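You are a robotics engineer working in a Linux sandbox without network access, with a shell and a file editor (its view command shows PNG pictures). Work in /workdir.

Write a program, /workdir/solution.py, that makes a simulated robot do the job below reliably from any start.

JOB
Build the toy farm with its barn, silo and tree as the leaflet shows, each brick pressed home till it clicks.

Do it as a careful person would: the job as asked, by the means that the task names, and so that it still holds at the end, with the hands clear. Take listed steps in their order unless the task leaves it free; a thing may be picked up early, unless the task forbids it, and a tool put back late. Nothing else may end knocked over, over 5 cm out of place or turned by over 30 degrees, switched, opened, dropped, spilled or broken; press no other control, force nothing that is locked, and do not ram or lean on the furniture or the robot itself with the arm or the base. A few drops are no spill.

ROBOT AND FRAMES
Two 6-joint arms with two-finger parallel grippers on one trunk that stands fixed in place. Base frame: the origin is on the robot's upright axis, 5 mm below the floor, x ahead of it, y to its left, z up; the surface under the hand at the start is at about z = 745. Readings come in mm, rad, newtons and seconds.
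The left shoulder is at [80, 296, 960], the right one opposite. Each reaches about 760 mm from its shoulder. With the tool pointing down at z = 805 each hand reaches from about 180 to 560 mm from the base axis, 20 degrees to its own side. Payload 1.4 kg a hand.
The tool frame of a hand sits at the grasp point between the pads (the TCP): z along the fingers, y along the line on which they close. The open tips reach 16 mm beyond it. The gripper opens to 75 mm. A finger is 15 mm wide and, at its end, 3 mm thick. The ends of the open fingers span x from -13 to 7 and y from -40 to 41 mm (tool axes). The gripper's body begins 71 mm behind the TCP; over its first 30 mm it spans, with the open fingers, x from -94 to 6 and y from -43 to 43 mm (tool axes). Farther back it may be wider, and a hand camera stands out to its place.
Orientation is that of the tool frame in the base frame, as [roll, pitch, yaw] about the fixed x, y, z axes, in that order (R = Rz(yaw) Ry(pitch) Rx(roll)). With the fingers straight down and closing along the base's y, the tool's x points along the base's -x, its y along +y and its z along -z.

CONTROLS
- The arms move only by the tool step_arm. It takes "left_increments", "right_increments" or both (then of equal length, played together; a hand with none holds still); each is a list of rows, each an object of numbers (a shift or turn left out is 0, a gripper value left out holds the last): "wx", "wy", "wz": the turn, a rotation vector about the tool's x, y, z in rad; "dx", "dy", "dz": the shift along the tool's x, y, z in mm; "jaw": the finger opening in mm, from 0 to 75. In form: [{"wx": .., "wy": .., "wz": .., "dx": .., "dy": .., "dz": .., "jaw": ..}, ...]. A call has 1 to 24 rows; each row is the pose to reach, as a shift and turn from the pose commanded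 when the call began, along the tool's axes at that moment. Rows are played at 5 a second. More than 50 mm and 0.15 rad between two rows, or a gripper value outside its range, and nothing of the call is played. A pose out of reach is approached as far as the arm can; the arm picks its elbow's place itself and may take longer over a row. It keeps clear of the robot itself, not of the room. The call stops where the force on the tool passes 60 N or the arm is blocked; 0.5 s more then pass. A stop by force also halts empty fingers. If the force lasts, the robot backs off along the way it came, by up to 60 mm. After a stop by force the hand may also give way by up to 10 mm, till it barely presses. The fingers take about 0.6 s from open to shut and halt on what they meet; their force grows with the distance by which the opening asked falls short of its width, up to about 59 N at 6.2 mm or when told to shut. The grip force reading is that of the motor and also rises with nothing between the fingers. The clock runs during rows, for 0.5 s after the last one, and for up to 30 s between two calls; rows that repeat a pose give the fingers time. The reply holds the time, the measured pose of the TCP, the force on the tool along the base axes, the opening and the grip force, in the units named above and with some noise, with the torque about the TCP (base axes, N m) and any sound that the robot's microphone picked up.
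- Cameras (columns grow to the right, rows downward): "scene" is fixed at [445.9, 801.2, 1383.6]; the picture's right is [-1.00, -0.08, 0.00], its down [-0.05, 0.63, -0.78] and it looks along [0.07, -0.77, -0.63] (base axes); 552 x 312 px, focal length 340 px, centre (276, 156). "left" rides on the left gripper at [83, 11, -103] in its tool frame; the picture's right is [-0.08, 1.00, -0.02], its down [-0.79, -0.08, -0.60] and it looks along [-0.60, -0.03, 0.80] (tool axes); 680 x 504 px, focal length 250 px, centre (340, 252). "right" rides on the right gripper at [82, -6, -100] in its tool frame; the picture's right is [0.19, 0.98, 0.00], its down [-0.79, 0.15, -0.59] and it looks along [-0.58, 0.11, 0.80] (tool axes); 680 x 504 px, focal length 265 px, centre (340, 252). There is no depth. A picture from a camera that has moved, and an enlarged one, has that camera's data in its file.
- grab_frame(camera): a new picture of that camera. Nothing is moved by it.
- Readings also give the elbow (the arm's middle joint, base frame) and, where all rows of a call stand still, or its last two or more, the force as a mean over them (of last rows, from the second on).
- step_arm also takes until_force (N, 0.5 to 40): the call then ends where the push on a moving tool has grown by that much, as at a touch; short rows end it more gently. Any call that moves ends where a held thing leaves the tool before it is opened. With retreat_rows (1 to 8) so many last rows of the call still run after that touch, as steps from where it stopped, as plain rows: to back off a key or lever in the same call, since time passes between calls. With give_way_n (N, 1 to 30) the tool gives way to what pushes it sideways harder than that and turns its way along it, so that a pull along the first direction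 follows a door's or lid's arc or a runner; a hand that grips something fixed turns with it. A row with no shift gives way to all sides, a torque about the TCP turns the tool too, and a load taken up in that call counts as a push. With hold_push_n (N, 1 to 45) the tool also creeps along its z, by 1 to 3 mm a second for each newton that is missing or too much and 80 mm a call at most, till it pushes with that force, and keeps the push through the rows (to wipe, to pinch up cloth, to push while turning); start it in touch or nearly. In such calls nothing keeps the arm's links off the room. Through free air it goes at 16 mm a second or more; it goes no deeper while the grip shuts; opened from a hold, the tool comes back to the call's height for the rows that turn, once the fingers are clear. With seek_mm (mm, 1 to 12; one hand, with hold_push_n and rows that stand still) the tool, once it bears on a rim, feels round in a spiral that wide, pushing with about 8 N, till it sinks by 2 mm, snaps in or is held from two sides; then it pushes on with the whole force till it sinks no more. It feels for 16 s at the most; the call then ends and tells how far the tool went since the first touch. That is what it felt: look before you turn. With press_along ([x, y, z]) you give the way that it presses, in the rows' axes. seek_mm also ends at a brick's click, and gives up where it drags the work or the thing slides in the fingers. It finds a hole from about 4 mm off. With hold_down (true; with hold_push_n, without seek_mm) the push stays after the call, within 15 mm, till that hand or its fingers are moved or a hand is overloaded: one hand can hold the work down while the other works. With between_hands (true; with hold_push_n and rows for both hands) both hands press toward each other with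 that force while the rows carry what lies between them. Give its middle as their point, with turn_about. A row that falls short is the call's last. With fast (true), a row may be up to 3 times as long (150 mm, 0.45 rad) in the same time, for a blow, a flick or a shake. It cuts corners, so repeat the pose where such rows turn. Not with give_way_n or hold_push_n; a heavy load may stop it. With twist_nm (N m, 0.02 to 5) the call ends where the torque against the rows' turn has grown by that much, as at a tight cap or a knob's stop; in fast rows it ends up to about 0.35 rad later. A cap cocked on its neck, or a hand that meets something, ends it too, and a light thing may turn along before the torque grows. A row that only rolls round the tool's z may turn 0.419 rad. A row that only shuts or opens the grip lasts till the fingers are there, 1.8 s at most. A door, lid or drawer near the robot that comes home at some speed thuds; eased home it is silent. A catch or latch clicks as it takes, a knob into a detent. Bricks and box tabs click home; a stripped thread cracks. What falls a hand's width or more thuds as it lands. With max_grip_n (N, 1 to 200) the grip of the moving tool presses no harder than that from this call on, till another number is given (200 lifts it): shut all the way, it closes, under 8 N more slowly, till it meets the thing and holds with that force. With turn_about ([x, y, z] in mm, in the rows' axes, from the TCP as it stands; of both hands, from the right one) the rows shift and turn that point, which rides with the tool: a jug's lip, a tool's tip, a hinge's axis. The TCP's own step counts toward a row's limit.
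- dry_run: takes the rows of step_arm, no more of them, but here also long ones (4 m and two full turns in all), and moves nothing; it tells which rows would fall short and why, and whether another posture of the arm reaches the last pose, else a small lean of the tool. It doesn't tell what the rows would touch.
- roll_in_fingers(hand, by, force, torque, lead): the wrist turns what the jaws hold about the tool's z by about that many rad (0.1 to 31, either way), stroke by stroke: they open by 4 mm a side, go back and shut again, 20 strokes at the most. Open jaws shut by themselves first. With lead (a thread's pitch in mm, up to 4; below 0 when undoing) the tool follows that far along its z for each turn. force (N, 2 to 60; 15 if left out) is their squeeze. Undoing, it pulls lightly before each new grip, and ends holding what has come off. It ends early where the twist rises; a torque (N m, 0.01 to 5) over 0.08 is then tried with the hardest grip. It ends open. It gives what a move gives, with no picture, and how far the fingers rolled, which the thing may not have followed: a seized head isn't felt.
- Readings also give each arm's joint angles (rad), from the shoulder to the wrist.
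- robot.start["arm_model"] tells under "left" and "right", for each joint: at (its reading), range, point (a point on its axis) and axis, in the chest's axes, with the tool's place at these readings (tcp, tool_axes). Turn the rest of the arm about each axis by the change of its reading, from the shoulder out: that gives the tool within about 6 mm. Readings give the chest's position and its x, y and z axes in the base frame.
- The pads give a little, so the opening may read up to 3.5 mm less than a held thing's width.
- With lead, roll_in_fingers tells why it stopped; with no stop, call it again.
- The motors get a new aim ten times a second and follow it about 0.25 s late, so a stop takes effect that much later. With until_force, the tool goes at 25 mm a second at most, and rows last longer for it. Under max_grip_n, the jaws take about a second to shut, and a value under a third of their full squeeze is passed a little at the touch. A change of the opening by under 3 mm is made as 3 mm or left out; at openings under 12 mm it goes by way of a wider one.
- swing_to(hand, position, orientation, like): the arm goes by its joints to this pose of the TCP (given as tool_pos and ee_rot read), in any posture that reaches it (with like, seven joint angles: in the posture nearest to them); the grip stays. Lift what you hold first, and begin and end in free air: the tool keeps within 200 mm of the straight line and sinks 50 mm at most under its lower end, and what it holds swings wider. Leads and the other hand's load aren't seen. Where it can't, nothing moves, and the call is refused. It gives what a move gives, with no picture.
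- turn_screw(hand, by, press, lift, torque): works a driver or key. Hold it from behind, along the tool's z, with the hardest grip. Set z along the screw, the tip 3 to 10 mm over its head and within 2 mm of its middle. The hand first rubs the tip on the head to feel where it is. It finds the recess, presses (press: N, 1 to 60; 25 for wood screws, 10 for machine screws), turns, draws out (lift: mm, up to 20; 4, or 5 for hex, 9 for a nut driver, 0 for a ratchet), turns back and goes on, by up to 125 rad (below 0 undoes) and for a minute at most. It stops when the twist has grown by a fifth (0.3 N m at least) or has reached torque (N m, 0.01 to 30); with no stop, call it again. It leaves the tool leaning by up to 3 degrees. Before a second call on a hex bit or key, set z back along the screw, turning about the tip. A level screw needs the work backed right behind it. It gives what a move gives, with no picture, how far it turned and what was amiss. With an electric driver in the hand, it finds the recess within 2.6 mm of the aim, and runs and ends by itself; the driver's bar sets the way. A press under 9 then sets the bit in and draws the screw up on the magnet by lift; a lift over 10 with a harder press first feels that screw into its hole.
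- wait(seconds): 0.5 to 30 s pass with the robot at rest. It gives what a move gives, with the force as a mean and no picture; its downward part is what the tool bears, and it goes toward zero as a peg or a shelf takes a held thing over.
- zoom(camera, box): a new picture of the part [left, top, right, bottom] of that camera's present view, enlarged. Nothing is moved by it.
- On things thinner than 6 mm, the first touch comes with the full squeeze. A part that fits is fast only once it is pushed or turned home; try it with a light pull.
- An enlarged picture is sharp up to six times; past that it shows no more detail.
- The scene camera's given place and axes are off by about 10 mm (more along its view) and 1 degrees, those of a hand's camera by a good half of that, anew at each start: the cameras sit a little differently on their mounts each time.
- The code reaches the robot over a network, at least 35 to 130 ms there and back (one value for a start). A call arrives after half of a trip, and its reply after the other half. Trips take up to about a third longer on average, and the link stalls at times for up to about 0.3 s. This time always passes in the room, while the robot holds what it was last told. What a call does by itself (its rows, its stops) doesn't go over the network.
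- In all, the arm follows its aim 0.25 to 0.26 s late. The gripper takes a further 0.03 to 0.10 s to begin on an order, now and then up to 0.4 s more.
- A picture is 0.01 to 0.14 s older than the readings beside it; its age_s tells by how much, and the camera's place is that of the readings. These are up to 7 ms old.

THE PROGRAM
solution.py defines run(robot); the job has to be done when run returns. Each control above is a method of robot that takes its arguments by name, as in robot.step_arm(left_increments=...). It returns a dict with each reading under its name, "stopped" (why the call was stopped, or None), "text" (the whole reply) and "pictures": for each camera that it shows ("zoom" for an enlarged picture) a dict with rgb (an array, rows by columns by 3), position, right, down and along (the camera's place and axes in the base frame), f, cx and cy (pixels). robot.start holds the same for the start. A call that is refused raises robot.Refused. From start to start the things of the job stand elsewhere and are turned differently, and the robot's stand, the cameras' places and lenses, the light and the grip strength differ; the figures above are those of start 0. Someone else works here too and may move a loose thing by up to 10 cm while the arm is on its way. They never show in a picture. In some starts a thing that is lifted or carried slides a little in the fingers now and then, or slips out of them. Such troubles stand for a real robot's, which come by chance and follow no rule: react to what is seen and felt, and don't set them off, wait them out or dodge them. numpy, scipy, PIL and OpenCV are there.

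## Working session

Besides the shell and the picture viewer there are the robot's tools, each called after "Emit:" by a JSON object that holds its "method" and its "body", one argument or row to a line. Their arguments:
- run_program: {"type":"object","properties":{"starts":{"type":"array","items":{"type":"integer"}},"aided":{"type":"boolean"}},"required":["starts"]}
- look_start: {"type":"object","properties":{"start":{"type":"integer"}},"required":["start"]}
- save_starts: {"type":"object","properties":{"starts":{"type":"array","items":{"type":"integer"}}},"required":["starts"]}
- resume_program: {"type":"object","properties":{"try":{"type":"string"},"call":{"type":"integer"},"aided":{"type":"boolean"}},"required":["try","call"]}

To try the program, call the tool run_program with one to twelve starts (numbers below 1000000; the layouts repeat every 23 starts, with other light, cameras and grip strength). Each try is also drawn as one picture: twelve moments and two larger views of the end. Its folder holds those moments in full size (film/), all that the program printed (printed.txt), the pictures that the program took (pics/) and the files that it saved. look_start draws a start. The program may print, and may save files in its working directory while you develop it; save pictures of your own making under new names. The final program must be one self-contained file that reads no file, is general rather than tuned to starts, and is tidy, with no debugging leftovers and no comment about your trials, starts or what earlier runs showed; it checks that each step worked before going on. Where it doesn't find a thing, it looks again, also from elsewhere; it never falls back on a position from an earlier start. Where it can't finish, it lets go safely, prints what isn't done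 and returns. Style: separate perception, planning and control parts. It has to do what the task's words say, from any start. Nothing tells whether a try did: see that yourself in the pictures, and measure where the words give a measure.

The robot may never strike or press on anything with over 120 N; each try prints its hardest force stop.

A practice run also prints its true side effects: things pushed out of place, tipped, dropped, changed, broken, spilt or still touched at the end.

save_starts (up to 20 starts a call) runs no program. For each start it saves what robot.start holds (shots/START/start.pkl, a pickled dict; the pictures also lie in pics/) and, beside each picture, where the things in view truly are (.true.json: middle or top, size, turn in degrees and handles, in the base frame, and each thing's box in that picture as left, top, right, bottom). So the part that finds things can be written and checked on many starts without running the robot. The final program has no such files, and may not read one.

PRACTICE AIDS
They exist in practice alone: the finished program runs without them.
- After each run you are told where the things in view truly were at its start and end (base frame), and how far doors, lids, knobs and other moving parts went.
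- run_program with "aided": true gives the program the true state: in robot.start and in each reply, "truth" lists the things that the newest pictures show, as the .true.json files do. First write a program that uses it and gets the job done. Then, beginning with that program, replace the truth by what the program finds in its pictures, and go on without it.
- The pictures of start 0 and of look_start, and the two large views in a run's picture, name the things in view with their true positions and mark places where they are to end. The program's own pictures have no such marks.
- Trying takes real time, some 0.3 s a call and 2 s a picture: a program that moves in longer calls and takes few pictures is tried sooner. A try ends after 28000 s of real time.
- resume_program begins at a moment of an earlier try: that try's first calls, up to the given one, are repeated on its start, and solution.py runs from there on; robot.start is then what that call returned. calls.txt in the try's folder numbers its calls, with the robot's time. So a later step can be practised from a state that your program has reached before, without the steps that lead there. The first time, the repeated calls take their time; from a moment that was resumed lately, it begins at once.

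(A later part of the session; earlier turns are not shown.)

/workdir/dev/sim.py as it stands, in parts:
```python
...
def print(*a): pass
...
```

View /workdir/view/a.png

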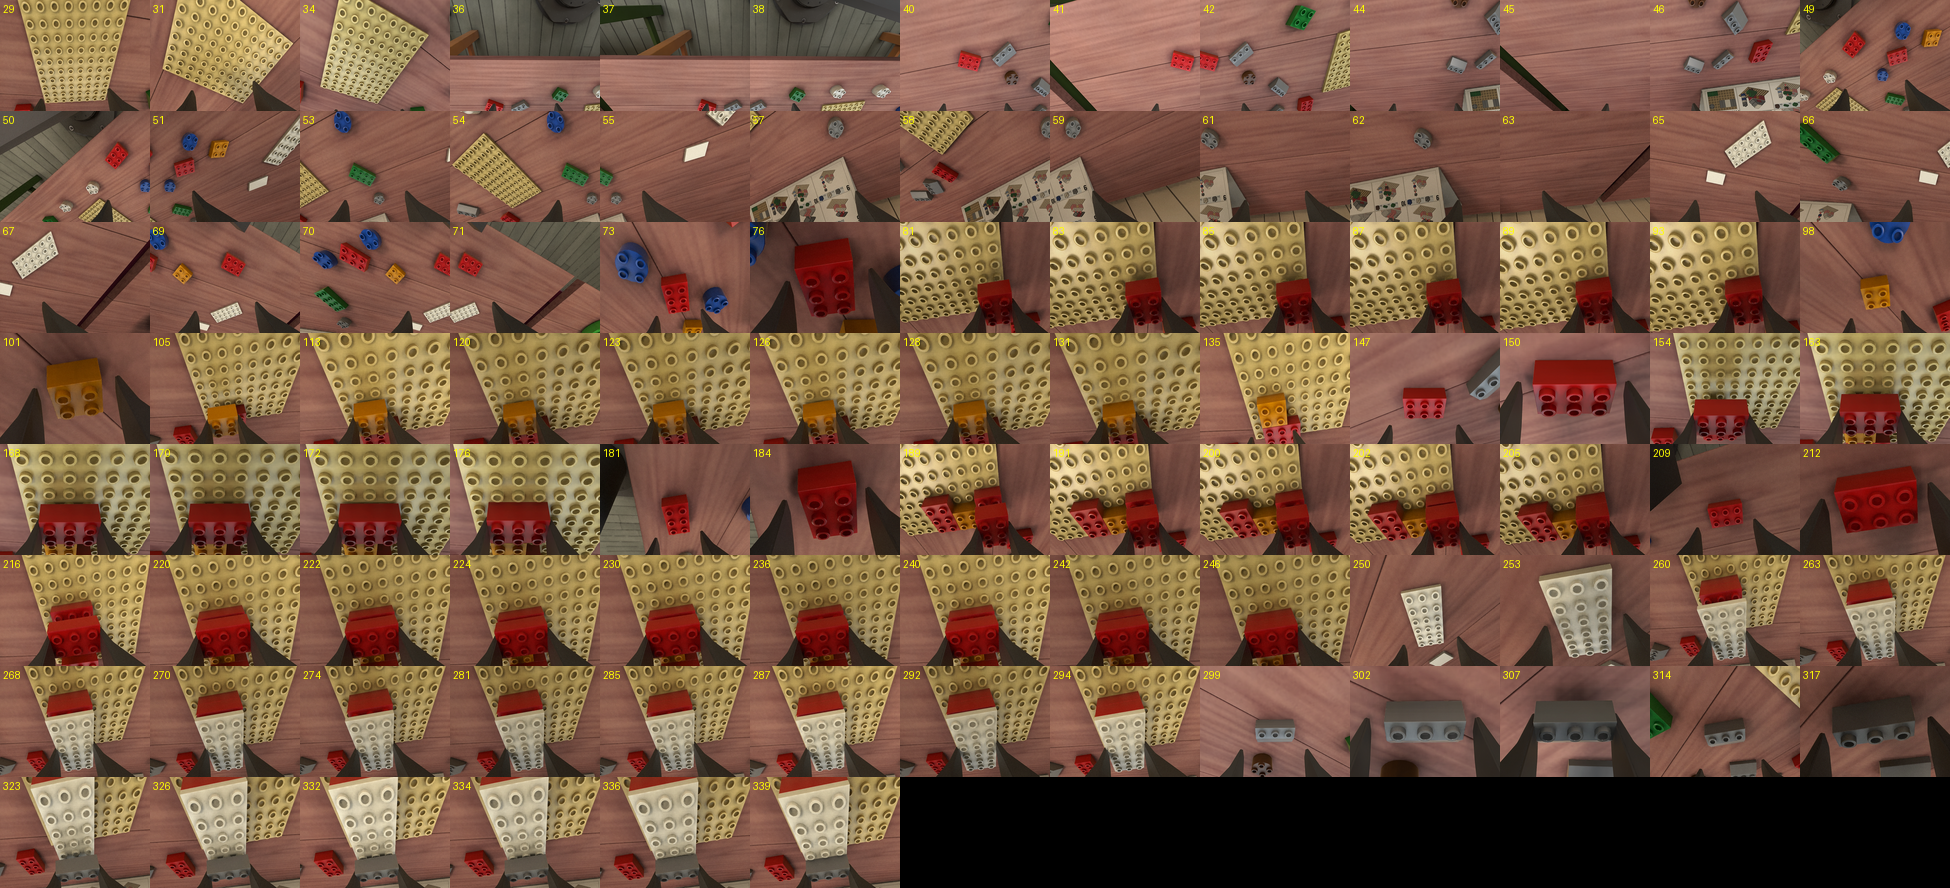

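```bash
cd /workdir && python - <<'E'
import glob,os
from PIL import Image, ImageDraw
d='runs/054_start287'
L=[l.split() for l in open(d+'/calls.txt') if 'zoom' in l]
fs=sorted(glob.glob(d+'/pics/*_zoom.png'),key=lambda f:int(os.path.basename(f).split('_')[0]))
sel=[(l,f) for l,f in zip(L,fs) if int(l[0])>=339][:24]
W,H,N=300,222,6
M=Image.new('RGB',(N*W,((len(sel)-1)//N+1)*H))
for k,(l,f) in enumerate(sel):
    im=Image.open(f).convert('RGB').resize((W,H),Image.LANCZOS); ImageDraw.Draw(im).text((3,3),l[0],fill=(255,255,0)); M.paste(im,(k%N*W,k//N*H))
M.save('view/b.png'); print(M.size)
E
cmp solution.py runs/054_start287/solution.py && echo same
```

```text
(1800, 888)
same
```

View /workdir/view/b.png

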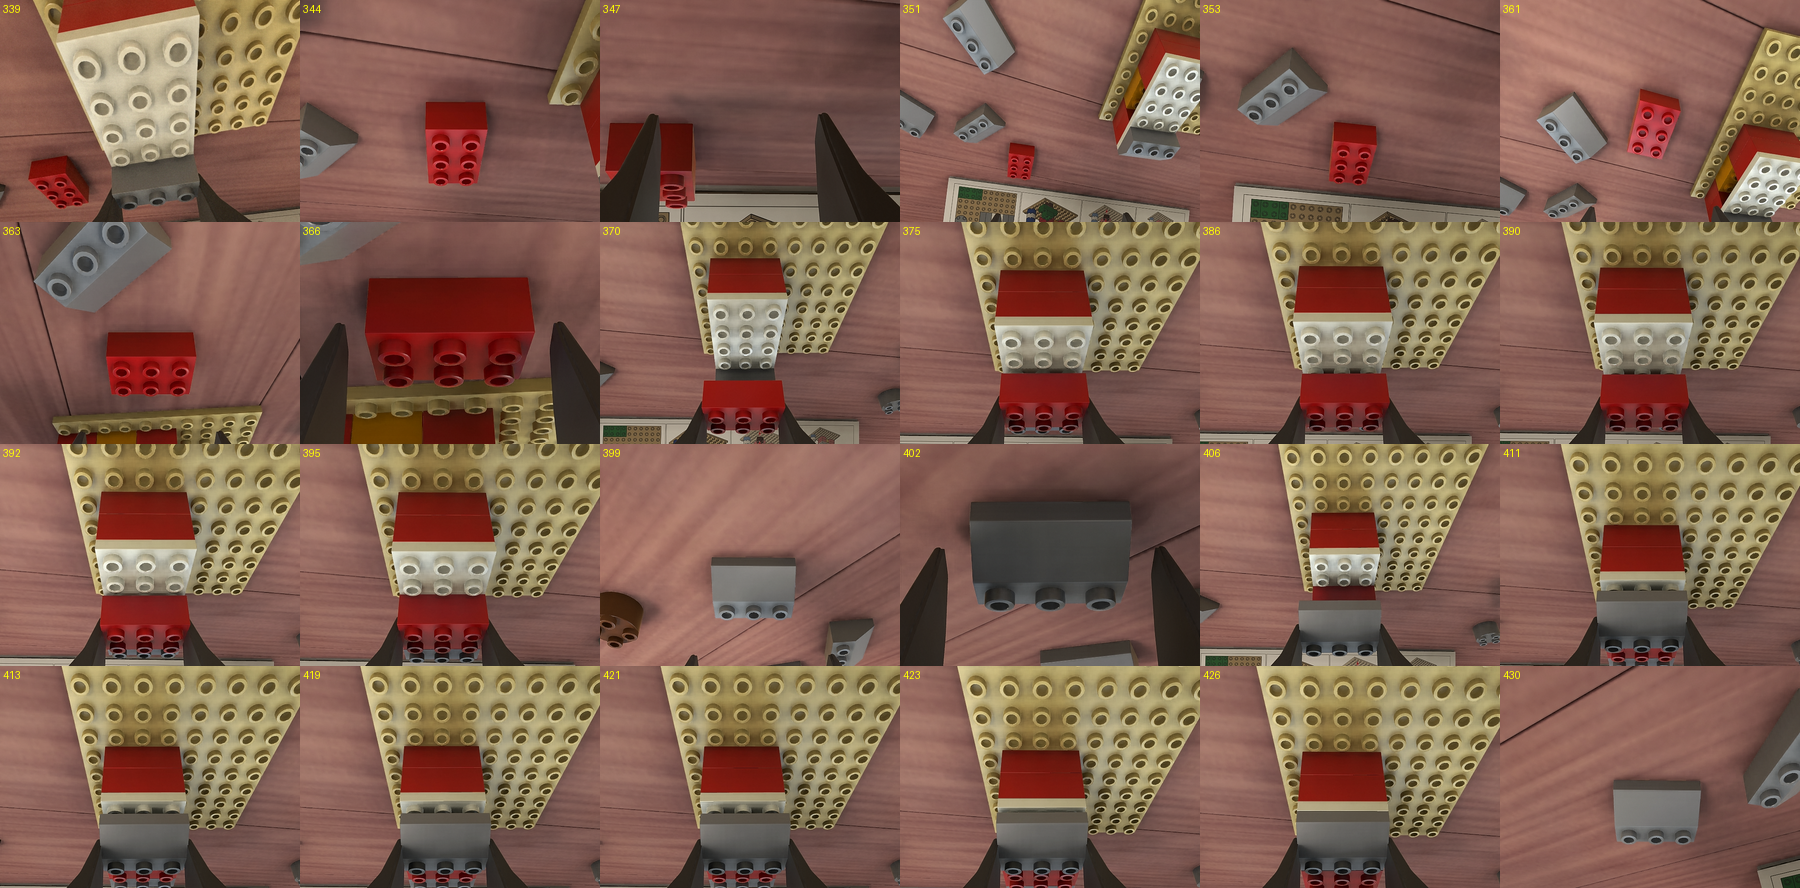

